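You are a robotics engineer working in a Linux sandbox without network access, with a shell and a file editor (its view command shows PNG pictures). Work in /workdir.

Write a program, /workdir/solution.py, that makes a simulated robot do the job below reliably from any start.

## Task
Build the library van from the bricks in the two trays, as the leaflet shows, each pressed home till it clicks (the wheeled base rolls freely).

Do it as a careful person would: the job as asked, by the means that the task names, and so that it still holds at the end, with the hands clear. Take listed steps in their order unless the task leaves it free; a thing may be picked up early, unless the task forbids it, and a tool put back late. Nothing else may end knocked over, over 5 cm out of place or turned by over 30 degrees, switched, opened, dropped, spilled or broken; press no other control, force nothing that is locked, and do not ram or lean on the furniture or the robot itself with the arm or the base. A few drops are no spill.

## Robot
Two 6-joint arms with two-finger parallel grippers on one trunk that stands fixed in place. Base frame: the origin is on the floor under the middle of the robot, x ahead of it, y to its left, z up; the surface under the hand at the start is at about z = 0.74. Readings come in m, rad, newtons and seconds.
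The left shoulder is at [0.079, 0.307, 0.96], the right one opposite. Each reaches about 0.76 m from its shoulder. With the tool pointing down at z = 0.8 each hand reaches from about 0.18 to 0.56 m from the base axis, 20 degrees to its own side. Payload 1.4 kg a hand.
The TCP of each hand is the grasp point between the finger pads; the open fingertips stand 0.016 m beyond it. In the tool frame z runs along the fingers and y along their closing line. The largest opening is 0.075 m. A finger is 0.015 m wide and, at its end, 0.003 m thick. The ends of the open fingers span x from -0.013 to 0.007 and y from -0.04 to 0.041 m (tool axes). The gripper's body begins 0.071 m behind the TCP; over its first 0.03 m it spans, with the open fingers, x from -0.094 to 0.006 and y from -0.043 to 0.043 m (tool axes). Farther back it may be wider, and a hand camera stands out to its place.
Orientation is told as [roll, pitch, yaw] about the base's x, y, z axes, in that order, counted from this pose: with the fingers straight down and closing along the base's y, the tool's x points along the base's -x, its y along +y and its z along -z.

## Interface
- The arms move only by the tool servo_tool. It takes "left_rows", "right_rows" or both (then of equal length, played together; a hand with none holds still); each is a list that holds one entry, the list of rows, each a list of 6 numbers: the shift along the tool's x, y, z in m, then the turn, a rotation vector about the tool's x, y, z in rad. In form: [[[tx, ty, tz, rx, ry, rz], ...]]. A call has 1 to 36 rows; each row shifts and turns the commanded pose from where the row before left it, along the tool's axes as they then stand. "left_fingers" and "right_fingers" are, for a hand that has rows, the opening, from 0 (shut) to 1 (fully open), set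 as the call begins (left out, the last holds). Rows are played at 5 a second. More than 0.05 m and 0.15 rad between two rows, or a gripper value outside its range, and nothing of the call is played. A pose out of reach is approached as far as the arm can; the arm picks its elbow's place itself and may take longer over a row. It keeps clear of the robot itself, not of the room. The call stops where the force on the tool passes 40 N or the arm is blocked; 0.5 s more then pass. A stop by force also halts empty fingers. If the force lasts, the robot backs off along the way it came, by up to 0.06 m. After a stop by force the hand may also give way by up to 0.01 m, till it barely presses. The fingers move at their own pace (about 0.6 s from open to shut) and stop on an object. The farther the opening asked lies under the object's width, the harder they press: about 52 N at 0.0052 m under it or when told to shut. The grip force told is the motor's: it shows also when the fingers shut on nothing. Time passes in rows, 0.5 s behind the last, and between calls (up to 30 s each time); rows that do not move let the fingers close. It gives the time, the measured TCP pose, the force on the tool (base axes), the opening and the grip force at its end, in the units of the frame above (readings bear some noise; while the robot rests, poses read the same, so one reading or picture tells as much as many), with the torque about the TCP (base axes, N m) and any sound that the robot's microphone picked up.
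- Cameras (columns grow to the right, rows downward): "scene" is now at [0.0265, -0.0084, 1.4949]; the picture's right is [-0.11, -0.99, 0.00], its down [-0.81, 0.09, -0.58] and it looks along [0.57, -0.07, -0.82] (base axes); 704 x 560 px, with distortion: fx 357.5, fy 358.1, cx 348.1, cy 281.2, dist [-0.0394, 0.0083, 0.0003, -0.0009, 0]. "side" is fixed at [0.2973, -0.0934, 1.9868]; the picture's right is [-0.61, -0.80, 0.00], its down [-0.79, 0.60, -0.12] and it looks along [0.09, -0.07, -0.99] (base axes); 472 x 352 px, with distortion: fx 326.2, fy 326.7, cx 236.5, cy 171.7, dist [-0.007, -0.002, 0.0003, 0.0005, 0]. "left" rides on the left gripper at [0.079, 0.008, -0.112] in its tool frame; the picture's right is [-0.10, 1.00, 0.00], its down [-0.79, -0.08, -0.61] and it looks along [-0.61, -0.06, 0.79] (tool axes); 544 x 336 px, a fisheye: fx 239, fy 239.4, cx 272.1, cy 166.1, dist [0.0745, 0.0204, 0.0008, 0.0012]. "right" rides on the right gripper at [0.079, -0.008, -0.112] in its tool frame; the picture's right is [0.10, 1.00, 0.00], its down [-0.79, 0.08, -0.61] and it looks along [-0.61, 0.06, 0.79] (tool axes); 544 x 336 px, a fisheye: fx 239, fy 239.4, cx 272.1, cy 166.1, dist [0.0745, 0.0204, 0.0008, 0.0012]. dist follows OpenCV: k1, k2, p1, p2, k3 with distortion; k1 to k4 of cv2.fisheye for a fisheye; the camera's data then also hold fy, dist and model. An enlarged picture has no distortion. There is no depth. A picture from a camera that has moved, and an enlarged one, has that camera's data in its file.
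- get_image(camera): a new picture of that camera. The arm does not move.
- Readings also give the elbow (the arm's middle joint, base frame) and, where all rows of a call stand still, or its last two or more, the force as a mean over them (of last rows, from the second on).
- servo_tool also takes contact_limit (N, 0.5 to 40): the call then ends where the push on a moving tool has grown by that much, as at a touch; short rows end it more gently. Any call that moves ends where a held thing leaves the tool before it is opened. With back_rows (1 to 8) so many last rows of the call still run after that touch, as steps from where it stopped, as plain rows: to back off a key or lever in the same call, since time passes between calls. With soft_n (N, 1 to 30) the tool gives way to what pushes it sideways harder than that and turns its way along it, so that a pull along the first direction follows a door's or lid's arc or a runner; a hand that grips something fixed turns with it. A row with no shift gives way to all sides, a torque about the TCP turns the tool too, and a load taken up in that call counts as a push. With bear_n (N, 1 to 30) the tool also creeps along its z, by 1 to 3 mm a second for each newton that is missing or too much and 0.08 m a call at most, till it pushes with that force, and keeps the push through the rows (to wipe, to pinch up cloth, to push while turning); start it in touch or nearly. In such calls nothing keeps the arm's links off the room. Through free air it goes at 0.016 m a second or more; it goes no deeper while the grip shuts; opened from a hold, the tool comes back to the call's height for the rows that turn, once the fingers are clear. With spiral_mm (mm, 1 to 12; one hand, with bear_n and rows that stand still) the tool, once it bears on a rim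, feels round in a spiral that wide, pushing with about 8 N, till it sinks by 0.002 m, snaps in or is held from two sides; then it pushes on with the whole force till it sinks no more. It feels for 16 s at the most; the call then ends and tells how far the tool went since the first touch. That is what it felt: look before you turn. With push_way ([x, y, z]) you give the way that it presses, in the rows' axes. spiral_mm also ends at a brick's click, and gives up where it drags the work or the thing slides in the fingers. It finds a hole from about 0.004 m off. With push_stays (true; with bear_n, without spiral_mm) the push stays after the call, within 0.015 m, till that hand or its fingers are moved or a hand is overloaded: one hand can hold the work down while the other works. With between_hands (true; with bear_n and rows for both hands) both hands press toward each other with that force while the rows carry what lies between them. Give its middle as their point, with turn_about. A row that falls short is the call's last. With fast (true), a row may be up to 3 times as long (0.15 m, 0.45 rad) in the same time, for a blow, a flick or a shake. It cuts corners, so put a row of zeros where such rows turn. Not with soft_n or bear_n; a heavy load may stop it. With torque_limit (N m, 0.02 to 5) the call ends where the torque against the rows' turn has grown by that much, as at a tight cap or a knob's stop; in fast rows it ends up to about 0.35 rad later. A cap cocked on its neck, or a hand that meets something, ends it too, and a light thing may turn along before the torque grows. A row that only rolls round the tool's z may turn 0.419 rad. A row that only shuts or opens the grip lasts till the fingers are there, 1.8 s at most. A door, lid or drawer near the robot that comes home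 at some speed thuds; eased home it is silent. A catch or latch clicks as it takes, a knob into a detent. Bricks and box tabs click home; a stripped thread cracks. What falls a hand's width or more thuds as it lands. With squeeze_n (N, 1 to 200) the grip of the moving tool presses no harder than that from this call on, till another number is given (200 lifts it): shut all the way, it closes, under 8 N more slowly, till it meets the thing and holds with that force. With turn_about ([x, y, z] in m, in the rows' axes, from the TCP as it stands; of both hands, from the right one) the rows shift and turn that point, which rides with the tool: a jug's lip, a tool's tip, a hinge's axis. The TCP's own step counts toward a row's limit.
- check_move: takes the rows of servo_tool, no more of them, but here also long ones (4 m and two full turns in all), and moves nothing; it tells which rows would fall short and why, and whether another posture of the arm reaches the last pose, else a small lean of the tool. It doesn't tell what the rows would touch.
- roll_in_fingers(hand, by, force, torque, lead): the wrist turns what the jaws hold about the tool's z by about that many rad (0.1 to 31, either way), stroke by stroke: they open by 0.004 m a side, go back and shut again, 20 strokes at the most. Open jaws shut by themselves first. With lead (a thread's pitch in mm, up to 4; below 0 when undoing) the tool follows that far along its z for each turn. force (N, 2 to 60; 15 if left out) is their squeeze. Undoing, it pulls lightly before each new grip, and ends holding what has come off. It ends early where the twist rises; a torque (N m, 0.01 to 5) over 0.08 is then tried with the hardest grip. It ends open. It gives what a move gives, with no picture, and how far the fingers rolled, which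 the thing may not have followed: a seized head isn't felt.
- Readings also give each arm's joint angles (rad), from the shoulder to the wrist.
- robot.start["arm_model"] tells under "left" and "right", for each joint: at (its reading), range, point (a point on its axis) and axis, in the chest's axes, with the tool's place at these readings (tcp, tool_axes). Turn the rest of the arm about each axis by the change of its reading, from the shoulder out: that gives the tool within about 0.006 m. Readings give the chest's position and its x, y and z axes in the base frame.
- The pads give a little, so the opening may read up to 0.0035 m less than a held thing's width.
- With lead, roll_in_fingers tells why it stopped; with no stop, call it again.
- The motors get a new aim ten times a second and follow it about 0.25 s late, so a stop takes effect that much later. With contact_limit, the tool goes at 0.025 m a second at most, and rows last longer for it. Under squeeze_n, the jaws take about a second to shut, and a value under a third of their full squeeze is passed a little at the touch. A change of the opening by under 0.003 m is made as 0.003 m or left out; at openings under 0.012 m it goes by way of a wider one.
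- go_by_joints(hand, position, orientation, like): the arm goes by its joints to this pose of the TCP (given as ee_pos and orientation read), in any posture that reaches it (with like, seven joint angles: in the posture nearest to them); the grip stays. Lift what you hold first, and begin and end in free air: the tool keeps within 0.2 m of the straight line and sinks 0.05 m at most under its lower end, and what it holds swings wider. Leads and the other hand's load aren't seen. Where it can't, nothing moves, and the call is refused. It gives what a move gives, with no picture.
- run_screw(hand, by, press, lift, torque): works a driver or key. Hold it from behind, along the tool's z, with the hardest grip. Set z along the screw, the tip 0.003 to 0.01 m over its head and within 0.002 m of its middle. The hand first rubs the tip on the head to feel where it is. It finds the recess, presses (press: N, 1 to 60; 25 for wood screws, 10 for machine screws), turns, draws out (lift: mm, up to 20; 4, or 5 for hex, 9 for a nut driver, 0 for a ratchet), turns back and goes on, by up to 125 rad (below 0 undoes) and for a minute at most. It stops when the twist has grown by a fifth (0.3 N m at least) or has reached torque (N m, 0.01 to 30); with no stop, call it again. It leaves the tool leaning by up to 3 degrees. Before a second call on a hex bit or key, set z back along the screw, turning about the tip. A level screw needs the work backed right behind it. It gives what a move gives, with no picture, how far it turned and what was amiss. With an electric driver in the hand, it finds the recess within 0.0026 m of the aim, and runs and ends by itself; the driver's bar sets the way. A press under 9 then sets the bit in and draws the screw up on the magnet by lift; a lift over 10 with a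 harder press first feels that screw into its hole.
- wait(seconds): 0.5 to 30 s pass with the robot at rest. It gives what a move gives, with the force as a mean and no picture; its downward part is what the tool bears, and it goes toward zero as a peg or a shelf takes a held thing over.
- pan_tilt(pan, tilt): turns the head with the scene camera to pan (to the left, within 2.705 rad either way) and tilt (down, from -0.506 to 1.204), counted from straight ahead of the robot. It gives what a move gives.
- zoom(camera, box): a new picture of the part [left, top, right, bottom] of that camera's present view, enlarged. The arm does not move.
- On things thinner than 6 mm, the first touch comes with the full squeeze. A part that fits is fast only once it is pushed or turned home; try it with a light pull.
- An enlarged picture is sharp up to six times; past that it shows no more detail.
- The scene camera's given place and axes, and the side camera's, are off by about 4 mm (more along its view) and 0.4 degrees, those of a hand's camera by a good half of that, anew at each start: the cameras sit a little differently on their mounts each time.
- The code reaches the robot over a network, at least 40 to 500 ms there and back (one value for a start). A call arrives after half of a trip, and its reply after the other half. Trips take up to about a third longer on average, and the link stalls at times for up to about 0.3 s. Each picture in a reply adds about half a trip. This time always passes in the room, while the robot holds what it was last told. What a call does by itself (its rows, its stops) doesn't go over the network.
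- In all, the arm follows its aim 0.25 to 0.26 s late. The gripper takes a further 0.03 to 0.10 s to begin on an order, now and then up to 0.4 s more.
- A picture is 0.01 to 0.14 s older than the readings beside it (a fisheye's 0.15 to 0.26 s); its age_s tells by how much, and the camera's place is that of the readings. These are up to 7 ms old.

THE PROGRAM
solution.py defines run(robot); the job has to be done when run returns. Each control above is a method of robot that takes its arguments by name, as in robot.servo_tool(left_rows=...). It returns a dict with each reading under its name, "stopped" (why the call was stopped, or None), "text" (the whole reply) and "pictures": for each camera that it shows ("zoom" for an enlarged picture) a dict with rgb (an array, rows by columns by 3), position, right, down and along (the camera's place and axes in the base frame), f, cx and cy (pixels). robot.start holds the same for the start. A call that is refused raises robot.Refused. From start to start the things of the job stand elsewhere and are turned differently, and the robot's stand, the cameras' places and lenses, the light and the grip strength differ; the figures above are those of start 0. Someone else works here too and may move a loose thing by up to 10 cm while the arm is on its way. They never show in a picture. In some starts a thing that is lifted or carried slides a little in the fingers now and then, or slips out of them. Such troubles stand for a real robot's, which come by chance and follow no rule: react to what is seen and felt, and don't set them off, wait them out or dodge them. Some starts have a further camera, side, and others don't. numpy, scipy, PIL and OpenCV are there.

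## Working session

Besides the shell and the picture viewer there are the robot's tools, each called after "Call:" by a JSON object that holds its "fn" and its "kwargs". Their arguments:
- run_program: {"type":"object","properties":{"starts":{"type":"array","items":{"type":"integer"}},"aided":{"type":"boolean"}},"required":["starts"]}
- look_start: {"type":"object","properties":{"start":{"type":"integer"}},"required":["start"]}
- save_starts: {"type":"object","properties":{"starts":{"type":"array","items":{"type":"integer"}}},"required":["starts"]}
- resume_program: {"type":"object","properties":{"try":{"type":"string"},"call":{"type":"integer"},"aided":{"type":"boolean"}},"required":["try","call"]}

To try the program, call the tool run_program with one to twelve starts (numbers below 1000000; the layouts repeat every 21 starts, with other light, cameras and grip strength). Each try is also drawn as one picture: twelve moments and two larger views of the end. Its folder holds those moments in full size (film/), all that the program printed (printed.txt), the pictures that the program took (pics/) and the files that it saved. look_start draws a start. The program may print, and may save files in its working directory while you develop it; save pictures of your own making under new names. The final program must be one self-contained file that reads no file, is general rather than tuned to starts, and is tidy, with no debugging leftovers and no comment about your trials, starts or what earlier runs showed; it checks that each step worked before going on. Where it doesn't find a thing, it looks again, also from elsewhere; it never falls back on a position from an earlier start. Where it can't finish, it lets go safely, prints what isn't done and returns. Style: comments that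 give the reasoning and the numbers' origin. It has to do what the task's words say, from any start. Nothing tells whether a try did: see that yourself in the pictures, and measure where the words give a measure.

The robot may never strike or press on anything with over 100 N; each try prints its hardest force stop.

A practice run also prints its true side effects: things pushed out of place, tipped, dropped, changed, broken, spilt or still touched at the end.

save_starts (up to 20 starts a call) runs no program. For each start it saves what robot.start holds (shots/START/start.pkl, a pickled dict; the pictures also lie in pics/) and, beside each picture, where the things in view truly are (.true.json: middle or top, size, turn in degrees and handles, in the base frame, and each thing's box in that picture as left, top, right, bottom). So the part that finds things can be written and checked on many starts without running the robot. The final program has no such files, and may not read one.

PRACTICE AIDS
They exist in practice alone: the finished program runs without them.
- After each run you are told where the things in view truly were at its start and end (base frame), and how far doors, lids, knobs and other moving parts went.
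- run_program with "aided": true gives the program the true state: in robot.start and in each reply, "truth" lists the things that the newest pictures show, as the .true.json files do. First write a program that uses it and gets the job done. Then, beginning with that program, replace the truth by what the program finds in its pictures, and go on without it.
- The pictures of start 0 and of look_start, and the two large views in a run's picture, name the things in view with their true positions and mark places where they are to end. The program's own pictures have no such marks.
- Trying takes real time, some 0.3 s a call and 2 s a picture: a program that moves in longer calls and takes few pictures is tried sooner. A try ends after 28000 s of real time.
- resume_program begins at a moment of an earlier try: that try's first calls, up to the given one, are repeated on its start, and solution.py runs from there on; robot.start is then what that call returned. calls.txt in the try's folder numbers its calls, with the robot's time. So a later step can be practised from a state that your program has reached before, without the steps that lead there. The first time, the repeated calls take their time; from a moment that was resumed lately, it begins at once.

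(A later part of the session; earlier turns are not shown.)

```bash
cd /workdir && cat src/80_mount.py
```

```text
# ---------------------------------------------------------------------------
# Mounting
# ---------------------------------------------------------------------------

HOVER = 4 * MM          # over the studs' tops, while the part is lined up
TOUCH = 3.8 * MM        # a part's height over its seat where it meets the studs
CATCH = 0.4 * MM        # how far off a part may be and still find the studs
CLUTCH = 3.0            # N that it takes for each stud
HARDEST = 33.0          # N; at 40 the arm stops by itself


class Aim:
    """Where to set a part, given that the pictures may be a little off and where it has missed.

    The pictures err most along the camera's view, which is the tool's x: parts
    that sit on their studs read 0.25 mm off that way on average.
    """

    def __init__(self, view):
        steps = np.arange(-1.5, 1.51, 0.1) * MM
        self.errors = np.array(list(itertools.product(steps, steps)))
        along, across = self.errors @ view + 0.25 * MM, self.errors @ (view[1], -view[0])
        spread = (along / (0.3 * MM)) ** 2 + (across / (0.15 * MM)) ** 2
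        self.weights = (1 + spread / 4) ** -3
        self.update()

    def catches(self, spots):
        distance = np.linalg.norm(spots[..., None, :] - self.errors, axis=-1)
        return 1 / (1 + np.exp(np.minimum((distance - CATCH) / (0.07 * MM), 50)))

    def update(self):
        chances = self.catches(self.errors) @ self.weights
        self.spot, self.best = self.errors[chances.argmax()], chances.max()

    def promise(self, spot):
        """The chance at this spot as a share of the best chance."""
        return self.catches(spot) @ self.weights / self.best

    def missed(self, spot):
        self.weights = self.weights * (1 - 0.85 * self.catches(spot))
        self.update()


class Builder(Porter):
    """Sets the parts on the van."""

    def __init__(self, robot):
        super().__init__(robot)
        self.latched = (0, 0)   # how many of the mounted parts had clicked when so many pops had been heard
        self.owed = 0           # clicks that no pressing has brought about so far

    def room_to_mount(self, slot, tool, width):
        """Room for the gripper, with the tool at this pose in the slot's frame."""
        tool = self.van.frame @ slot.frame @ tool
        if self.builder.slack(tool) < 0.08:
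            return -1.0
        obstacles = Obstacles(self.van.shape.solids.moved(self.van.frame))
        # Beside a plate the tips are level with its seat; it is enough that it gets halfway there.
        lowest = 2 * MM * slot.kind.startswith("plate")
        return min(obstacles.room(tool @ shift(z=-back), opening)
                   for back in (lowest, 0.015) for opening in (width, min(FULL_OPENING, width + 6 * MM)))

    def grips_to_mount(self, slot):
        """The grips with which a part can go into its slot."""
        grips = []
        for grip in upright_grips(slot.kind):
            room = self.room_to_mount(slot, grip.tool, grip.width)
            if room > 1.2 * MM:
                cost = grip.cost + max(0, 4 - room / MM)
                grips += [Grip(symmetry @ grip.tool, grip.width, cost) for symmetry in symmetries(slot.kind)]
        return sorted(grips, key=lambda grip: grip.cost)

    def hold_will_do(self, slot, hold):
        """Whether the part can go in as it is held."""
        room = self.room_to_mount(slot, inverse(hold), self.builder.opening + MM)
        return room > 0.5 * MM and -hold[2, 2] > math.cos(8 * DEG)

    def merit(self, slot, hold):
        """Room counts first, up to 4 mm; then the joints' slack."""
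        room = self.room_to_mount(slot, inverse(hold), self.builder.opening + MM)
        return min(room / MM, 4) + self.builder.slack(self.van.frame @ slot.frame @ inverse(hold))

    def free_side(self, slot):
        """The way (slot's axes) that leads away from the part's neighbours; nil if it has none."""
        neighbours = self.van.shape.bodies.moved(inverse(slot.frame))
        points = box_points(SHAPES[slot.kind].box.hulls[0], 4 * MM)
        points = points[points[:, 2] > 2 * MM]
        ways = np.array([(x, y, 0) for x in (-1, 0, 1) for y in (-1, 0, 1)])
        blocked = np.array([neighbours.distance(points + 1.5 * MM * way).min() < 0 for way in ways])
        return unit(-ways[blocked].sum(0))

    def measure(self, slot):
        """The held part's pose in its slot's frame, from one picture that shows both."""
        hand, van, shape = self.builder, self.van, SHAPES[slot.kind]
        around = apply(van.frame @ slot.frame, box_corners((-0.03, -0.03, 0), (0.03, 0.03, 0)))
        picture = hand.look(np.vstack([apply(hand.tool @ hand.hold, shape.corners), around]), 4 * MM)
        fingers = hand.finger_screens()
        screens = fingers + van.shape.bodies.moved(shift(z=-2 * MM) @ van.frame)
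        part = refine(picture, shape, hand.tool @ hand.hold, [0.002] * 3 + [0.008] * 3, 1.2 * MM, screens)
        if part.score < 0.7 * hand.hold_score:      # it may have slid in the fingers
            part = max(part, self.fit_held(hand, picture, screens), key=lambda fit: fit.score)
        screens = fingers + shape.solids.moved(part.frame)
        level = flat(*van.frame[:3, 3], yaw_of(van.frame))
        spread = [0.004] * 3 + [0.008, 0.008, 0.03]
        # A stud's inner rim can be taken for its outer one, and a press bends the arm by
        # some millimetres, so the fit starts from several places.
        guesses = [van.frame] + [part.frame @ shift(z=-height) @ inverse(slot.frame) for height in (0, TOUCH)]
        guesses += [match for _, match in search(
            picture, van.shape, [shift(z=z * MM) @ van.frame for z in (-1.5, 0, 1.5)], 6 * MM, screens, 0.6 * MM)]
        fit = max((refine(picture, van.shape, guess, spread, 1.5 * MM, screens, level) for guess in guesses),
                  key=lambda fit: fit.score)
        fit = refine(picture, van.shape, fit.frame, spread, 0.8 * MM, screens, level)
        seen = inverse(fit.frame @ slot.frame) @ part.frame
        note("measure", seen=seen, scores=np.array([part.score, fit.score]), van=inverse(van.frame) @ fit.frame,
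             force=hand.force, picture=picture, shapes=[(shape, part.frame), (van.shape, fit.frame)],
             screens=[fingers, screens], keep=(slot.kind, len(self.mounted), slot.frame, hand.tool, hand.opening))
        if part.score < 0.18 or fit.score < 0.12:
            raise Trouble(f"the {hand.held} or the van is not where it was")
        hand.hold, hand.hold_score = inverse(hand.tool) @ part.frame, part.score
        van.frame, van.seen_as = fit.frame, None
        return seen

    def rates(self, slot, joints):
        """How each joint shifts and turns the held part, in the slot's axes."""
        hand, axes = self.builder, (self.van.frame @ slot.frame)[:3, :3]
        rates = hand.link.jacobian(hand.true_joints(joints), hand.hold[:3, 3])
        return np.vstack([axes.T @ rates[:3], axes.T @ rates[3:]])

    def come_down(self, slot, away):
        """Bring the part to just over its slot, with the wrist drawn back from the neighbours.

        Gives the ways in which the wrist's joints are to come on from there.
        """
        hand, van = self.builder, self.van
        lean = spin(*np.cross((0, 0, 1), away) * 0.3 * DEG)     # its top must not meet a neighbour first
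        height = van.shape.high[2] - slot.frame[2, 3] + 9 * MM
        for attempt in range(4):
            landing = hand.joints_for(van.frame @ slot.frame @ shift(z=TOUCH) @ lean @ inverse(hand.hold))
            rates, ways = self.rates(slot, landing), np.zeros(6)
            ways[WRIST] = np.where(away @ rates[:3, WRIST] > 0, -1, 1)
            goal = landing - ways * RUN_UP
            goal[SHOULDER] += (HOVER + STUD_HEIGHT - TOUCH) / rates[2, SHOULDER]
            low = hand.tool_at(goal)
            high = shift(z=max(height - HOVER - STUD_HEIGHT, 0.012)) @ low
            if attempt and np.linalg.norm((hand.tool - high)[:2, 3]) < (1 + 0.5 * attempt) * MM:
                break
            hand.poise(high, low)
            self.measure(slot)
        hand.glide(shift(z=low[2, 3] - hand.tool[2, 3]) @ hand.tool, step=0.005)
        return ways

    def line_up(self, slot, ways, aim):
        """Shift the part with the wrist until the shoulder alone would set it on its studs.

        The wrist's joints are the finest, as they are nearest. Each stops up to half
        a millimetre off by chance, so those that are off go back and come again.
        Gives the spot where it will land and its height, or None if it has to come down anew.
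        """
        hand = self.builder
        lever = np.linalg.norm(SHAPES[slot.kind].high[:2] - PITCH / 2 + SIDE_GAP)    # of its farthest studs
        for attempt in range(25):
            seen, rates = twist_of(self.measure(slot)), self.rates(slot, hand.joints)
            drop = rates[:, SHOULDER] / rates[2, SHOULDER]
            landing, rates = seen - drop * (seen[2] - TOUCH), rates - np.outer(drop, rates[2])
            miss, askew = landing - np.r_[aim.spot, 0, 0, 0, 0], abs(landing[5]) * lever > (0.16 + 0.005 * attempt) * MM
            note("  land at", at=pose_of(landing), promise=float(aim.promise(landing[:2])))
            if not askew and aim.promise(landing[:2]) > 0.85 - 0.015 * attempt:
                return landing[:2], seen[2]
            moving, wanted = (WRIST, [0, 1, 5]) if askew else (WRIST[:2], [0, 1])
            change = np.zeros(6)
            change[moving] = -np.linalg.solve(rates[np.ix_(wanted, moving)], miss[wanted])
            if np.linalg.norm((landing + rates @ change)[3:5]) > 1.5 * DEG or seen[2] < STUD_HEIGHT + 1.2 * MM:
                return None
            shifts = np.abs(change) * np.linalg.norm(rates[:2], axis=0)
            again = (ways != 0) if askew else shifts >= min(0.15 * MM, shifts.max())
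            hand.settle(hand.joints + change, ways * again)
        return None

    def sink(self, slot, height):
        """Set the held part down and press; whether it has gone over its studs.

        A part that has found them yields to about 2.4 mm over its seat and then
        drops; one that has missed them stays at about 4 mm. Small parts can read
        a millimetre low, so only the drop counts while there is force to spare.
        """
        hand, least, clicks = self.builder, CLUTCH * len(studs_under(slot)) + 3, self.sounds["click"]
        hand.touch(hand.hold[:3, 3], height - 3 * MM)
        for force in hand.presses(hand.hold[:3, 3], sorted({min(least * more, HARDEST) for more in (1, 1.5, 2.2)})):
            try:
                height = self.measure(slot)[2, 3]
            except Trouble:     # lifting it might lift the van, so it is left there for the click to decide
                height = 0
            if height < 1.2 * MM or height > 3.3 * MM or self.sounds["click"] > clicks:
                break
        hand.relax()
        return height < (2.8 if force == HARDEST else 1.8) * MM or self.sounds["click"] > clicks and not self.owed

    def lift_off(self, slot):
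        """Raise a part that seems to have missed its studs; False if it is on them after all."""
        hand = self.builder
        lift = np.eye(6)[SHOULDER] * (HOVER + MM) / self.rates(slot, hand.joints)[2, SHOULDER]
        hand.follow(joint_path(hand.joints, hand.joints + lift))
        if self.measure(slot)[2, 3] > TOUCH - MM:
            return True
        note("STUCK")
        hand.touch(hand.hold[:3, 3], HOVER + MM)
        hand.relax()
        return False

    def pressing_places(self, slot):
        """(pose in the van's frame, opening) for the fingertips on a part's free studs.

        First over the middle of the studs that hold it, then toward their corners.
        """
        hand, van, places = self.builder, self.van, []
        studs = apply(inverse(slot.frame), van.shape.studs)
        studs = studs[SHAPES[slot.kind].box.distance(studs) < 0]
        studs = studs[studs[:, 2] > 2 * MM] + (0, 0, STUD_HEIGHT)
        obstacles = Obstacles(van.shape.solids)
        middles = {tuple(((a + b) / 2).round(4)) for a in studs for b in studs}
        for middle, yaw, apart in itertools.product(middles, range(0, 360, 90), (PITCH, 0)):
            axes = pose(pointing(yaw * DEG), middle)
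            # A tip lies across one stud, or bridges the gap between two.
            tips = [apply(inverse(axes), studs)[:, :2] - (0, side * apart / 2) for side in (-1, 1)]
            tips = [near[(np.abs(near) < (9 * MM, MM)).all(1), 0] for near in tips]
            tool, opening = slot.frame @ axes @ shift(z=-FINGERTIP), max(0, apart - FINGER[0, 1])
            if (all(len(near) and abs(near.mean()) < MM for near in tips) and hand.slack(van.frame @ tool) > 0.08
                    and obstacles.room(tool @ shift(z=-3 * MM), opening, 0) > 2 * MM):
                roll = abs(hand.joints_for(van.frame @ tool)[5] - hand.joints[5])
                places.append((np.array(middle[:2]), (roll + (apart == 0)) * MM, tool, opening))
        holding = studs_under(slot)[:, :2]
        targets = [holding.mean(0)] + [0.4 * holding.mean(0) + 0.6 * holding[(holding @ way).argmax()]
                                       for way in ((1, 0.9), (-1, -0.9), (1, -0.9), (-1, 0.9))]
        chosen = [np.argmin([np.linalg.norm(middle - target) + cost for middle, cost, *_ in places])
                  for target in targets if places]
        return [places[index][2:] for index in dict.fromkeys(chosen)]

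    def unlatched(self):
        return len(self.mounted) - self.sounds["click"] + self.sounds["pop"] - self.owed

    def press_on(self, slot, tool, opening):
        """Press with the fingertips, harder and harder until nothing is left unlatched."""
        hand, van = self.builder, self.van
        note("FINISH", slot=str(slot), at=inverse(slot.frame) @ tool, opening=opening)
        self.travel(hand, hand.joints_for(van.frame @ tool @ shift(z=-0.022)), opening)
        for attempt in range(4):
            self.locate(hand, van, 6 * MM)
            miss = (inverse(van.frame @ tool) @ hand.tool)[:3, 3]
            note("  over", miss=miss * 1e3)
            if miss[2] > -0.016 and np.abs(miss[:2]).max() < (1.2 + 0.4 * attempt) * MM:
                break
            hand.poise(van.frame @ tool @ shift(z=-0.009), van.frame @ tool)
        hand.glide(van.frame @ tool, step=0.004, free=False)
        hand.touch((0, 0, FINGERTIP), 0)
        # Behind an axle, more than this would tip the van up.
        hardest = HARDEST if abs(tool[0, 3]) < AXLE else 24
        least = min(CLUTCH * len(studs_under(slot)) + 3, hardest - 4)
        for _ in hand.presses((0, 0, FINGERTIP), (least, (least + hardest) / 2, hardest)):
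            if self.unlatched() <= 0:
                break
        hand.relax()
        hand.glide(hand.tool @ shift(z=-0.022))

    def latch(self):
        """Press on the parts that may be unlatched, the newest first, until each has clicked.

        A part that is held is mostly a little tilted and goes down without
        latching. Under the fingertips it is free to lie flat.
        """
        for attempt, index in itertools.product(range(5), reversed(range(len(self.mounted)))):
            count, pops = self.latched
            if self.unlatched() > 0 and (index >= count or self.sounds["pop"] > pops):
                for tool, opening in self.pressing_places(self.mounted[index])[attempt:attempt + 1]:
                    self.press_on(self.mounted[index], tool, opening)
        note("LATCHED", left=self.unlatched())
        self.latched, self.owed = (len(self.mounted), self.sounds["pop"]), self.owed + self.unlatched()

    def mount(self, slot):
        hand, van, part = self.builder, self.van, self.builder.held
        note("MOUNT", slot=str(slot))
        above = van.frame @ slot.frame @ shift(z=van.shape.high[2] - slot.frame[2, 3] + 0.025)
        self.travel(hand, hand.joints_for(above @ inverse(hand.hold)))
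        self.check_hold(hand)
        self.locate(hand, van, 0.012)
        away, aim, ways = self.free_side(slot), Aim(unit(hand.hold[0, :2])), None
        owed, clicks = self.owed, self.sounds["click"]
        for _ in range(14):
            if ways is None:
                if not self.hold_will_do(slot, hand.hold):
                    raise Trouble(f"the {part} has slid too far in the fingers")
                ways = self.come_down(slot, away)
            lined_up = self.line_up(slot, ways, aim)
            if lined_up is None:
                hand.glide(shift(z=van.shape.high[2] - slot.frame[2, 3] + 3 * MM) @ hand.tool)
                ways = None
                continue
            spot, height = lined_up
            if self.sink(slot, height) or not self.lift_off(slot):
                break
            note("MISSED", spot=spot * 1e3)
            aim.missed(spot)
        else:
            raise Trouble(f"the {part} does not find its studs")
        with contextlib.suppress(Trouble):      # the arm has sprung back, so the van's place is read anew
            self.measure(slot)
        note("SEATED", spot=spot * 1e3, view=hand.hold[0, :2])
        self.parts.remove(part)
        self.mounted.append(slot)
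        without, van.shape = van.shape, van.shape.joined(part.shape, slot.frame)
        self.let_go(hand, hand.opening + 8 * MM)
        self.locate(hand, van, 8 * MM)
        self.latch()
        if self.owed > owed and self.sounds["click"] == clicks:
            # It has not clicked at all, so it only lies there and has to go on anew.
            part.frame, van.shape, self.owed = van.frame @ slot.frame, without, self.owed - 1
            self.parts.append(part)
            self.mounted.pop()
            self.latched = (len(self.mounted), self.sounds["pop"])

    def advance(self, slot, parts):
        """One move toward having the slot filled with one of these parts."""
        hand, grips = self.builder, self.grips_to_mount(slot)
        if not grips:
            raise Trouble(f"the place of the {slot} is out of reach")
        for part in parts:
            if part.rest:
                return self.turn_over(part)
        ways = [(*way, part) for part in parts
                for way in itertools.islice(self.ways_to_take(part, [hand], grips, self.obstacles(part)), 4)]
        if not ways:
            part = min(parts, key=lambda part: self.nearest_hand(part).link.reach(part.middle))
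            return self.bring(part, lambda obstacles: self.places_for_builder(part, grips, obstacles), grips)
        _, _, grip, part = min(ways, key=lambda way: way[0])
        self.pick(hand, part, grip)
        # The part's frame is turned to suit the slot, as far as that leaves the part as it is.
        holds = [hold for hold in hand.hold @ symmetries(slot.kind) if self.hold_will_do(slot, hold)]
        if not holds:
            return self.set_aside(hand, grips)
        hand.hold = max(holds, key=lambda hold: self.merit(slot, hold))
        return self.mount(slot)
```

```bash
cd /workdir && cat src/35_survey.py
```

```text
# ---------------------------------------------------------------------------
# Finding the things on the table with the scene camera
# ---------------------------------------------------------------------------

TABLE = 0.74                        # height of the table, as the task gives it
TRAY_FLOOR, TRAY_RIM_TOP, TRAY_RIM = 6 * MM, 13 * MM, 6 * MM

# Range of hue (degrees) of each plastic with the table as grey, and its least saturation.
HUES = {"red": (-20, 13, 0.5), "orange": (13, 32, 0.5), "yellow": (32, 60, 0.5), "green": (85, 157, 0.3),
        "teal": (157, 197, 0.35), "blue": (197, 243, 0.4), "purple": (243, 300, 0.3)}
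WOOD_SATURATION = 0.7   # the trays' rims have the hue of the warm ones, but stay under this


def lens_pixels(data, local):
    """Where points, in the camera's axes, fall in its plain (distorted) picture."""
    local = np.asarray(local, float)
    off_axis = np.hypot(local[..., 0], local[..., 1]) + 1e-9
    if data["model"] == "fisheye":
        radius, terms = np.arctan2(off_axis, local[..., 2]), data["dist"]
    else:
        radius, terms = off_axis / local[..., 2], data["dist"][:2]
    radius = radius * (1 + sum(k * radius ** (2 * i + 2) for i, k in enumerate(terms)))
    return local[..., :2] * (radius / off_axis)[..., None] * (data["f"], data["fy"]) + (data["cx"], data["cy"])


def stitch(tiles, points):
    """Enlarged pictures of one camera at rest, blended into one picture that just holds these points."""
    f = float(np.median([tile["f"] for tile in tiles]))
    corners = np.array([(-tile["cx"] / tile["f"], -tile["cy"] / tile["f"]) for tile in tiles]) * f
    local = apply(inverse(camera_pose(tiles[0])), points)
    pixels = f * local[:, :2] / local[:, 2:]
    origin, size = pixels.min(0), tuple(int(n) for n in np.ptp(pixels, axis=0))
    total, weight = np.zeros(size[::-1] + (3,), np.float32), np.zeros(size[::-1], np.float32)
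    for tile, corner in zip(tiles, corners):
        place = np.c_[np.eye(2) * f / tile["f"], corner - origin]
        inward = [np.minimum(np.arange(n), np.arange(n)[::-1]) for n in tile["rgb"].shape[:2]]
        share = cv2.warpAffine(np.minimum.outer(*inward).astype(np.float32), place, size)
        total += share[..., None] * cv2.warpAffine(tile["rgb"].astype(np.float32), place, size,
                                                   flags=cv2.INTER_CUBIC, borderMode=cv2.BORDER_REPLICATE)
        weight += share
    rgb = (total / (weight[..., None] + 1e-6)).clip(0, 255).astype(np.uint8)
    return dict(tiles[0], rgb=rgb, f=f, cx=-origin[0], cy=-origin[1])


def disc(diameter):
    return cv2.getStructuringElement(cv2.MORPH_ELLIPSE, (int(diameter) | 1,) * 2)


def morph(mask, operation, diameter):
    return cv2.morphologyEx(mask.astype(np.uint8), operation, disc(diameter)) > 0


def table_grey(colours):
    """The table's colour among colours from the table and the trays: their less red half."""
    colours = colours.reshape(-1, 3)
    redness = colours[:, 0] / (colours.sum(1) + 1)
    return np.median(colours[redness <= np.median(redness)], 0)


def hue_saturation_value(image, grey):
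    return cv2.split(cv2.cvtColor(image / np.float32(grey), cv2.COLOR_RGB2HSV))


def hue_gap(hue, other):
    return np.abs((hue - other + 180) % 360 - 180)


def colour_mask(colour, hue, saturation, value, lenient=False):
    """Where a picture has that colour; if lenient, also under glare or with the tray mirrored in it."""
    if colour == "white":
        return (value > 0.6) & (saturation < 0.28)
    low, high, least = HUES[colour]
    return ((hue_gap(hue, (low + high) / 2) < (high - low) / 2 + 5 * lenient)
            & (saturation > least * (0.6 if lenient else 1)) & (value > 0.2))


class Furniture:
    """The table's front edge, the trays and the leaflet, from a plain scene picture."""

    STEP = 2 * MM

    def __init__(self, data):
        xs, ys = np.arange(0.14, 0.92, self.STEP), np.arange(-0.85, 0.85, self.STEP)
        self.origin = np.array([xs[0], ys[0]])
        x, y = np.meshgrid(xs, ys, indexing="ij")

        def from_above(height):
            local = apply(inverse(camera_pose(data)), np.dstack([x, y, np.full_like(x, height)]))
            return cv2.remap(cv2.GaussianBlur(data["rgb"].astype(np.float32), (0, 0), 0.7),
                             lens_pixels(data, local).astype(np.float32), None, cv2.INTER_LINEAR)

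        view = from_above(TABLE)
        grey = table_grey(view[(x > 0.32) & (x < 0.66) & (np.abs(y) < 0.45)])
        hue, saturation, value = hue_saturation_value(view, grey)
        # The floor and the table's edge band are wood: walk from the robot until the wood ends.
        wood = (saturation > 0.25) | (value < 0.5)
        self.front = float(xs[np.argmax(wood[:, np.abs(ys) < 0.3].mean(1) < 0.35)])

        # The table's sides are the two edges, about 1.2 m apart, that run all the way back from there.
        step = np.abs(np.roll(view, 2, 1) - np.roll(view, -2, 1)).max(2)[(xs > self.front + 0.01) & (xs < 0.8)]
        lines = np.sqrt(np.percentile(step, 30, axis=0)) * (np.abs(ys) < 0.83)
        pairs = np.add.outer(lines, lines) * (np.abs(ys - ys[:, None] - 1.2) < 0.03)
        self.sides = ys[list(np.unravel_index(pairs.argmax(), pairs.shape))]

        # The leaflet is the one wide thing behind the parts that is brighter than the table.
        paper = morph((value > 1.08 * np.median(value[(x > 0.6) & (np.abs(y) < 0.4) & (x < 0.7)]))
                      & (x > 0.6) & (np.abs(y) < 0.42) & (saturation < 0.25) & (hue_gap(hue, 350) > 25),
                      cv2.MORPH_CLOSE, 5)
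        self.leaflet = self.near_edge(paper, value)

        hue, saturation, value = hue_saturation_value(from_above(TABLE + TRAY_RIM_TOP), grey)
        tray = ((hue_gap(hue, 350) < 25) & (saturation > 0.08) | (hue_gap(hue, 30) < 20) & (saturation > 0.25))
        tray = morph(tray & self.on_table(x, y, 0.01) & (x > self.front + 0.02), cv2.MORPH_CLOSE, 3)
        self.trays = [self.rectangle_in(tray & (side * y > -0.05)) for side in (1, -1)]
        self.trays = [tray for tray in self.trays if tray is not None]
        self.rims = Solids([hull for tray in self.trays for hull in self.rims_of(*tray)])
        self.solids = self.rims
        if self.leaflet is not None:
            self.solids += Solids([[(x + back, y, TABLE + z) for x, y in self.leaflet
                                    for back, z in ((0, -0.02), (0.05, 0.3), (0.15, 0.3), (0.15, -0.02))]])

    def largest(self, mask, narrowest):
        """Outline points (base frame) of the largest patch, without holes and narrow outgrowths."""
        filled = np.zeros(mask.shape, np.uint8)
        cv2.drawContours(filled, cv2.findContours(mask.astype(np.uint8), cv2.RETR_EXTERNAL,
                                                  cv2.CHAIN_APPROX_NONE)[0], -1, 1, -1)
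        outlines = cv2.findContours(morph(filled, cv2.MORPH_OPEN, narrowest / self.STEP).astype(np.uint8),
                                    cv2.RETR_EXTERNAL, cv2.CHAIN_APPROX_NONE)[0]
        if not outlines:
            return None
        return max(outlines, key=cv2.contourArea)[:, 0, ::-1] * self.STEP + self.origin

    def near_edge(self, mask, value):
        """The two ends of the leaflet's foot: a line through the mask's near side, as far as an edge runs there."""
        outline = self.largest(mask, 0.05)
        if outline is None:
            return None
        ys = np.linspace(outline[:, 1].min() + 0.06, outline[:, 1].max() - 0.06, 15)
        xs = np.array([outline[np.abs(outline[:, 1] - y) < 2 * self.STEP, 0].min() for y in ys])
        slope = np.median((xs[7:] - xs[:-7]) / (ys[7:] - ys[:-7]))
        crossing, middle = np.median(xs - slope * ys), ys.mean()
        ys = middle + np.arange(-0.36, 0.36, self.STEP)
        cells = np.rint((np.c_[crossing + slope * ys, ys] - self.origin) / self.STEP).astype(int)
        across = value[np.clip(cells[:, :1] + np.arange(-5, 6), 0, len(value) - 1), cells[:, 1:]]
        edge = morph(np.ptp(across, axis=1)[None] > 0.06, cv2.MORPH_CLOSE, 7)[0] | (np.abs(ys - middle) < 0.07)
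        run = np.cumsum(~edge)
        ends = ys[run == run[len(ys) // 2]][[0, -1]]
        return np.c_[crossing + slope * ends, ends]

    def rectangle_in(self, mask):
        """Pose and half sizes of a tray. Medians of its sides ignore bricks that touch it."""
        outline = self.largest(mask, 0.06)
        if outline is None:
            return None
        middle = (outline.min(0) + outline.max(0)) / 2

        def sides(yaw):
            local = (outline - middle) @ turn((0, 0, yaw))[:2, :2]
            axis = np.abs(local / np.abs(local).max(0)).argmax(1)
            groups = [local[(axis == a) & (sign * local[:, a] > 0), a] for a in (0, 1) for sign in (-1, 1)]
            places = np.array([np.median(group) for group in groups])
            return sum(np.minimum(np.abs(g - p), 4 * MM).sum() for g, p in zip(groups, places)), places

        yaw = min(np.arange(-45, 45, 0.5) * DEG, key=lambda yaw: sides(yaw)[0])
        places = sides(yaw)[1].reshape(2, 2)
        return flat(*middle, TABLE, yaw) @ shift(*places.mean(1)), np.ptp(places, axis=1) / 2 + self.STEP / 2

    @staticmethod
    def rims_of(frame, half):
        x, y = half
        rims = (((-x, -y), (TRAY_RIM - x, y)), ((x - TRAY_RIM, -y), (x, y)),
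                ((-x, -y), (x, TRAY_RIM - y)), ((-x, y - TRAY_RIM), (x, y)))
        return [apply(frame, box_corners((*low, -0.02), (*high, TRAY_RIM_TOP))) for low, high in rims]

    def level(self, point):
        """Height of what lies under this point: the table or a tray's floor."""
        inside = any((np.abs(apply(inverse(frame), np.r_[point[:2], TABLE])[:2]) < half).all()
                     for frame, half in self.trays)
        return TABLE + inside * TRAY_FLOOR

    def on_table(self, x, y, margin):
        return (x > self.front + margin) & (x < 0.8) & (y > self.sides[0] + margin) & (y < self.sides[1] - margin)

    def work_space(self):
        """Corners of the space over the table in which the parts lie."""
        return box_corners((self.front - 0.02, self.sides[0] - 0.02, TABLE), (0.76, self.sides[1] + 0.02, TABLE + 0.05))

    def on_leaflet(self, x, y):
        """Mask of the points of the table that lie behind the leaflet's foot."""
        if self.leaflet is None:
            return np.zeros(np.shape(x), bool)
        (x0, y0), (x1, y1) = self.leaflet
        return (x > np.interp(y, (y0, y1), (x0, x1)) - 6 * MM) & (y > y0 - 0.01) & (y < y1 + 0.01)

    def settled(self, shape, frame):
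        return shape.settled(self.level(apply(frame, shape.middle)), frame)


def silhouette(picture, solids, grow=0):
    """Mask of the picture that these bodies cover."""
    mask = np.zeros(picture.rgb.shape[:2], np.uint8)
    for hull in solids.hulls:
        outline = cv2.convexHull(np.rint(picture.project(hull)[0].clip(-2e4, 2e4)).astype(np.int32))
        cv2.fillConvexPoly(mask, outline, 1)
        if grow:
            cv2.polylines(mask, [outline], True, 1, 2 * grow)
    return mask > 0


class Part:
    """A loose thing as last seen."""

    def __init__(self, colour, kind, frame=np.eye(4), shape=None):
        self.colour, self.kind, self.frame, self.shape = colour, kind, frame, shape or SHAPES[kind]
        self.evidence = 0.0     # how clearly the picture in which it was found showed it
        self.seen_as = None     # what ties a hand's sightings of it together

    def __str__(self):
        return f"{self.colour} {self.kind}"

    @property
    def middle(self):
        return apply(self.frame, self.shape.middle)

    @property
    def solids(self):
        return self.shape.solids.moved(self.frame)

    @property
    def rest(self):
        return self.shape.rest_at(self.frame)

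    @property
    def bottom(self):
        return apply(self.frame, self.shape.corners)[:, 2].min()

    @property
    def perched(self):
        """Whether it lies on the van."""
        return self.bottom > TABLE + DECK_BOTTOM

    def overlaps(self, other):
        inner = box_points(self.shape.middle + (self.shape.box.hulls[0] - self.shape.middle) * 0.75, 5 * MM)
        return other.shape.bodies.distance(apply(inverse(other.frame) @ self.frame, inner)).min() < -MM

    def on_each_side(self):
        return [Part(self.colour, self.kind, rest, self.shape) for rest in self.shape.rests]


def distinct_yaws(model):
    """The yaws that differ to the eye, as closely as the part's size needs."""
    span = 360 // len(symmetries(model.kind)) if model.shape is SHAPES[model.kind] else 360
    if abs(model.frame[2, 2]) < 0.9:    # half a turn gives what lying on the opposite side would
        span = max(span, 180)
    size = max(model.shape.high - model.shape.low)
    return np.arange(0, span, 15 if size < 0.025 else 9 if size < 0.05 else 6 if size < 0.1 else 4) * DEG


def evidence_of(fit, filled=1.0, coloured=False):
    """Edges found count for a model and edges missed against it, so a small part does not
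    win by fitting a piece of a large one. It also counts how far its colour fills it."""
    return fit.count * ((fit.score + 0.1 * coloured) * min(1.0, filled / 0.8) - 0.2)


def matches_near(picture, mask, models, pixel, reach, level, screens=None):
    """Parts like these models (which give a kind and how it lies) around a pixel of their colour's mask.

    level gives the height of what lies under a point.
    """
    near = picture.on_level(pixel, TABLE + 0.015)
    hidden = False if screens is None else silhouette(picture, screens)
    for model in models:
        shape = model.shape
        lying = shape.set_on(level(near), model.frame)
        middle = apply(lying, shape.middle)
        spot = picture.on_level(pixel, middle[2])
        guesses = [flat(*spot, yaw) @ shift(*-middle) @ lying for yaw in distinct_yaws(model)]
        for _, guess in search(picture, shape, guesses, reach, cell=1.3 * MM)[:3]:
            guess = shape.set_on(level(apply(guess, shape.middle)), guess)
            fit = refine(picture, shape, guess, lying_spread(0.01, *picture.level_spread, 0.2), 2.5 * MM, screens)
            part = Part(model.colour, model.kind, fit.frame, shape)
            inside = silhouette(picture, part.solids)
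            if fit.count and inside.any():
                part.evidence = evidence_of(fit, (mask | hidden)[inside].mean(), model.colour in HUES)
                part.score = fit.score
                yield part


def best_set(candidates, wanted):
    """Of these candidates, those with most evidence that neither overlap nor are more than is wanted."""
    distinct = []
    for part in sorted(candidates, key=lambda part: -part.evidence):
        if not any(other.kind == part.kind and np.linalg.norm(other.middle - part.middle) < 5 * MM
                   for other in distinct):
            distinct.append(part)

    def best(rest, wanted):
        rest = [part for part in rest if part.kind in wanted]
        if not rest:
            return []
        first, still_wanted = rest[0], list(wanted)
        still_wanted.remove(first.kind)
        apart = [part for part in rest[1:] if not clashes[id(first), id(part)]]
        return max([first] + best(apart, still_wanted), best(rest[1:], wanted),
                   key=lambda parts: sum(part.evidence for part in parts))

    distinct = distinct[:18]
    clashes = {(id(a), id(b)): a.overlaps(b) or b.overlaps(a) for a, b in itertools.combinations(distinct, 2)}
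    return best(distinct, wanted)


class Overview:
    """A view of the table with about 1.5 pixels to the millimetre, sorted by colours."""

    def __init__(self, picture, furniture, known=()):
        self.picture, self.furniture, self.known = picture, furniture, list(known)
        corners = np.float32([(0, 0), (1, 0), (1, 1), (0, 1)] * picture.size)
        to_table = cv2.getPerspectiveTransform(corners, np.float32(picture.on_level(corners, TABLE)[:, :2]))
        x, y = cv2.split(cv2.perspectiveTransform(
            np.dstack(np.meshgrid(*(np.arange(n, dtype=np.float32) for n in picture.size))), to_table))
        self.open = furniture.on_table(x, y, -0.004) & ~furniture.on_leaflet(x, y)
        grey = table_grey(picture.smooth[self.open & (x > 0.32) & (x < 0.66) & (np.abs(y) < 0.45)][::50])
        for part in known:
            self.open &= ~silhouette(picture, part.solids, grow=6)
        _, saturation, value = tones = hue_saturation_value(picture.smooth, grey)
        # Seeds are where a part surely is, and colours all that may belong to it.
        self.colours = {colour: colour_mask(colour, *tones, lenient=True) for colour in (*HUES, "white")}
        self.seeds = {colour: colour_mask(colour, *tones) for colour in HUES}
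        black = (value < 0.33) & ~np.any(list(self.seeds.values()), 0)
        wood = silhouette(picture, furniture.rims, grow=6) | (x < furniture.front + 6 * MM)
        for colour in ("red", "orange", "yellow"):
            self.seeds[colour] &= ~wood | (saturation > WOOD_SATURATION)
        # White parts hardly differ from the table in colour, but they are full of edges.
        coloured = black | (saturation > 0.28)
        steep = cv2.magnitude(*picture.slopes).mean(2) > 1.3 * picture.faint
        edgy = morph(steep & self.open & ~morph(coloured, cv2.MORPH_DILATE, 9), cv2.MORPH_CLOSE, 19)
        self.seeds.update(white=morph(edgy, cv2.MORPH_OPEN, 9),
                          black=morph(morph(black, cv2.MORPH_CLOSE, 9), cv2.MORPH_OPEN, 11))
        self.colours["black"] = coloured | edgy     # the base gets built on

    def candidates(self, models):
        """All that looks like one of these models, which are of one colour."""
        picture, colour, found = self.picture, models[0].colour, []
        rest = morph(self.seeds[colour] & self.open, cv2.MORPH_OPEN, 3)
        for _ in range(30):
            # The thickest patch that is left comes first.
            density = cv2.blur(rest.astype(np.float32), (41, 41))
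            pixel = np.array(cv2.minMaxLoc(cv2.blur(density, (21, 21)))[3])
            scale = picture.scale_at(picture.on_level(pixel, TABLE))
            if density.max() * 41 ** 2 < 110 * (MM * scale) ** 2:
                break
            reach = 0.07 if colour == "black" else 0.03
            half = int((reach + max(max(model.shape.high - model.shape.low) for model in models) * 0.7) * scale)
            corner = np.maximum(pixel - half, 0)
            cut = np.s_[corner[1]:pixel[1] + half, corner[0]:pixel[0] + half]
            detail = picture.cut_out(cut)
            parts = [part for part in matches_near(detail, self.colours[colour][cut], models,
                                                   pixel - corner, reach, self.furniture.level)
                     if part.evidence > 5 and self.furniture.on_table(*part.middle[:2], 0)
                     and not self.furniture.on_leaflet(*part.middle[:2]) and not any(map(part.overlaps, self.known))]
            found += parts
            before = rest[cut].sum()
            for part in sorted(parts, key=lambda part: -part.evidence)[:1]:
                rest[cut] &= ~silhouette(detail, part.solids, grow=5)
            if before - rest[cut].sum() < 100:
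                rest = cv2.circle(rest.astype(np.uint8), tuple(map(int, pixel)), 32, 0, -1) > 0
        return found

    def find(self, wanted):
        """The wanted parts (models, one for each), as far as they are found. They get masked out."""
        parts = []
        for colour in sorted({model.colour for model in wanted}, key=lambda colour: colour == "white"):
            kinds = [model.kind for model in wanted if model.colour == colour]
            for sides in (np.s_[:1], np.s_[1:]):    # what does not stand upright may have fallen over
                models = {model.kind: model for model in wanted if model.colour == colour and model.kind in kinds}
                models = [lying for model in models.values() for lying in model.on_each_side()[sides]]
                for part in best_set(self.candidates(models), kinds) if models else ():
                    self.open &= ~silhouette(self.picture, part.solids)
                    self.known.append(part)
                    parts.append(part)
                    kinds.remove(part.kind)
        return parts
```

```bash
cd /workdir && cat dev/lib.py dev/go.py dev/pr.py dev/ed.py dev/spy.py dev/mont.py; ls runs/029_start29; ls runs/029_start29/ck | tr '\n' ' '
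```

```text
import glob as _g
for _f in sorted(_g.glob('/workdir/src/*.py')): exec(compile(open(_f).read(),_f,'exec'))
np.set_printoptions(precision=3,suppress=True,linewidth=170)
import os as _os
_N=[0];SPY=[None];VERBOSE=[True]
def _ts(T):
    t=twist_of(T);return '['+' '.join('%.1f'%v for v in np.r_[t[:3]*1e3,t[3:]/DEG])+']'
def note(tag,picture=None,shapes=(),screens=None,keep=None,**k):
    n=SPY[0].n if SPY[0] else 0
    if keep is not None:
        with open('keep.pkl','ab') as o: _pk.dump(dict(n=n,tag=tag,keep=keep,k=k,camera=picture.camera,frames=[f for _,f in shapes]),o)
    def f(v):
        if isinstance(v,np.ndarray): return _ts(v) if v.shape==(4,4) else '['+' '.join('%.3g'%x for x in v.ravel())+']'
        return '%.3g'%v if isinstance(v,float) else str(v)
    with open('notes.txt','a') as o: print(n,tag,*[f'{a}={f(v)}' for a,v in k.items()],file=o)
    if picture is not None:
        _os.makedirs('fits',exist_ok=True);im=picture.rgb[:,:,::-1].copy()
        for i,(shape,frame) in enumerate(shapes):
            e=visible_edges(picture,shape,frame,screens[i] if isinstance(screens,list) else screens)
            for u in picture.project(apply(frame,e[:,:3]))[0]:
                if abs(u).max()<5000: cv2.circle(im,(int(u[0]*16),int(u[1]*16)),12,[(0,0,255),(255,0,255),(255,100,0)][i%3],-1,cv2.LINE_AA,4)
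        for c,w in(((255,255,255),3),((0,0,0),1)): cv2.putText(im,f'{n} {tag}',(4,16),0,.55,c,w,cv2.LINE_AA)
        _N[0]+=1;cv2.imwrite(f'fits/{n:04d}.jpg',im,[cv2.IMWRITE_JPEG_QUALITY,80])
import pickle as _pk,time as _time
STOP_AFTER=[99];T0=_time.time()
class Enough(Exception): pass
_SLOTS=[s for st in LEAFLET for s in st]
def checkpoint(job):
    n=SPY[0].n;_os.makedirs('ck',exist_ok=True)
    idx=lambda p: None if p is None else job.parts.index(p)
    S=dict(hands=[{k:v for k,v in h.__dict__.items() if k not in('robot','held','sounds','link')} for h in job.hands],held=[idx(h.held) for h in job.hands],
        parts=job.parts,van=idx(job.van),furniture=job.furniture,mounted=[_SLOTS.index(s) for s in job.mounted],site=job.site,builder=job.builder and job.hands.index(job.builder),n=n,
        rest={k:v for k,v in job.__dict__.items() if k not in('robot','hands','parts','van','furniture','mounted','site','builder','failures')})
    _pk.dump(S,open(f'ck/{n:04d}.pkl','wb'));note('ck',real=int(_time.time()-T0),cpu=int(_time.process_time()),mounted=len(job.mounted))
    if len(job.mounted)>=STOP_AFTER[0]: raise Enough()
def restore(robot,path,start):
    S=_pk.load(open(path,'rb'));robot.start=_pk.load(open(f'/workdir/shots/{start%21}/start.pkl','rb'))
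    job=Job(robot);job.parts=S['parts'];job.van=job.parts[S['van']];job.furniture=S['furniture'];job.mounted=[_SLOTS[i] for i in S['mounted']];job.site=S['site']
    for h,d,i in zip(job.hands,S['hands'],S['held']): d.pop('link',0);h.__dict__.update(d);h.held=None if i is None else job.parts[i]
    for p in job.parts: p.shape=SHAPES[p.kind]
    for s in job.mounted: job.van.shape=job.van.shape.joined(SHAPES[s.kind],s.frame)
    job.builder=None if S['builder'] is None else job.hands[S['builder']];job.__dict__.update(S['rest']);robot.n=S['n']
    if 'sounds' not in S['rest']: job.sounds['click']=len(job.mounted);job.latched=(len(job.mounted),0)
    for h in job.hands: h.sounds=job.sounds
    return job
import sys
# usage: go.py stop_after [try call start]
stop=sys.argv[1]
body="Job(robot)" if len(sys.argv)<3 else f"restore(robot,'/workdir/runs/{sys.argv[2]}/ck/{int(sys.argv[3]):04d}.pkl',{sys.argv[2].split('start')[1]})"
open('/workdir/solution.py','w').write(f'''import os;os.environ["OMP_NUM_THREADS"]=os.environ["OPENBLAS_NUM_THREADS"]="1"
import sys; sys.path.insert(0,'/workdir/dev')
from lib import *
from spy import Spy
def run(robot):
    cv2.setNumThreads(1)
    robot=Spy(robot);SPY[0]=robot;STOP_AFTER[0]={stop}
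    try: {body}.work()
    except Enough: pass
''')
import sys,re
for d in sys.argv[1:]:
    print('==',d);row=''
    for l in open(d+'/notes.txt'):
        w=l.split();n=w[0];t=w[1]
        if t=='MOUNT':
            if row: print(row)
            row='%s %s:'%(n,l.split('slot=')[1].strip().replace('brick ','').replace(' at ',''));pressed=False
        elif t=='press': row+=' %.0fN'%float(l.split()[-1].strip(']'));pressed=True
        elif t=='measure' and row and pressed:
            v=re.search(r'seen=\[([^]]*)\]',l)[1].split();row+='(%s %s %s)'%tuple(v[:3]);pressed=False
        elif t=='HEARD': row+=' *'+l.split('what=')[1].strip().replace('click','C').replace('pop','POP').replace(', ','')
        elif t=='MISSED': row+=' MISS'
        elif t=='SEATED': row+=' |'+n
        elif t=='FINISH': row+=' F'+('' if l.split('slot=')[1].split(' at')[0].replace('brick ','') in row.split(':')[0] else '['+l.split('slot=')[1].split(' at')[0]+']')
        elif t=='LATCHED': row+=' ='+l.split('left=')[1].strip()
        elif t in('TROUBLE','STOPPED'): row+='\n   !! '+l.strip()[:130]
        if t not in('press','HEARD','measure'): pressed=False
    print(row)
def sub(p,*pairs):
    p='/workdir/src/'+p;s=open(p).read()
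    for a,b in zip(pairs[::2],pairs[1::2]):
        assert s.count(a)==1,(p,a,s.count(a))
        s=s.replace(a,b)
    open(p,'w').write(s)
def between(p,start,end,new):
    p='/workdir/src/'+p;s=open(p).read()
    assert s.count(start)==1,(p,start,s.count(start))
    i=s.index(start);j=len(s) if end is None else s.index(end,i+1)
    open(p,'w').write(s[:i]+new+s[j:])
"""dev only: logs every call and reply"""
import pickle,time,numpy as np
class Spy:
    def __init__(s,robot):
        s._r=robot;s.start=robot.start;s.Refused=robot.Refused;s.log=[];s._f=open('log.pkl','ab');s.n=0
        s._put(('start',{},s._strip(robot.start)))
    def _strip(s,r):
        o={k:v for k,v in r.items() if k!='pictures'}
        o['pictures']={c:{k:v for k,v in p.items() if k!='rgb'} for c,p in r.get('pictures',{}).items()}
        return o
    def _put(s,x): pickle.dump(x,s._f);s._f.flush()
    def note(s,tag,**k): s._put(('note',tag,k))
    def __getattr__(s,name):
        f=getattr(s._r,name)
        def g(**k):
            s.n+=1
            r=f(**k);s.last=r;s._put((name,k,s._strip(r)));return r
        return g
def load(d):
    o=[]
    with open(d+'/log.pkl','rb') as f:
        while 1:
            try:o.append(pickle.load(f))
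            except EOFError:return o
import sys,cv2,numpy as np
def mont(ims,cols,out,scale=1.0):
    ims=[cv2.imread(i) if isinstance(i,str) else i for i in ims]
    if scale!=1: ims=[cv2.resize(i,None,fx=scale,fy=scale,interpolation=cv2.INTER_CUBIC if scale>1 else cv2.INTER_AREA) for i in ims]
    h=max(i.shape[0] for i in ims);w=max(i.shape[1] for i in ims)
    rows=(len(ims)+cols-1)//cols
    M=np.zeros((rows*h,cols*w,3),np.uint8)
    for k,i in enumerate(ims):
        M[k//cols*h:k//cols*h+i.shape[0],k%cols*w:k%cols*w+i.shape[1]]=i
    cv2.imwrite(out,M)
if __name__=='__main__':
    mont(sys.argv[4:],int(sys.argv[2]),sys.argv[1],float(sys.argv[3]))
calls.txt
ck
film.png
fits
keep.pkl
log.pkl
notes.txt
printed.txt
solution.py
0000.pkl 0034.pkl 0053.pkl 0067.pkl 0083.pkl 0102.pkl 0149.pkl 0170.pkl 0269.pkl 0351.pkl 0377.pkl 0427.pkl 0479.pkl 0495.pkl 0817.pkl 1153.pkl 1447.pkl 1732.pkl 2038.pkl 
```

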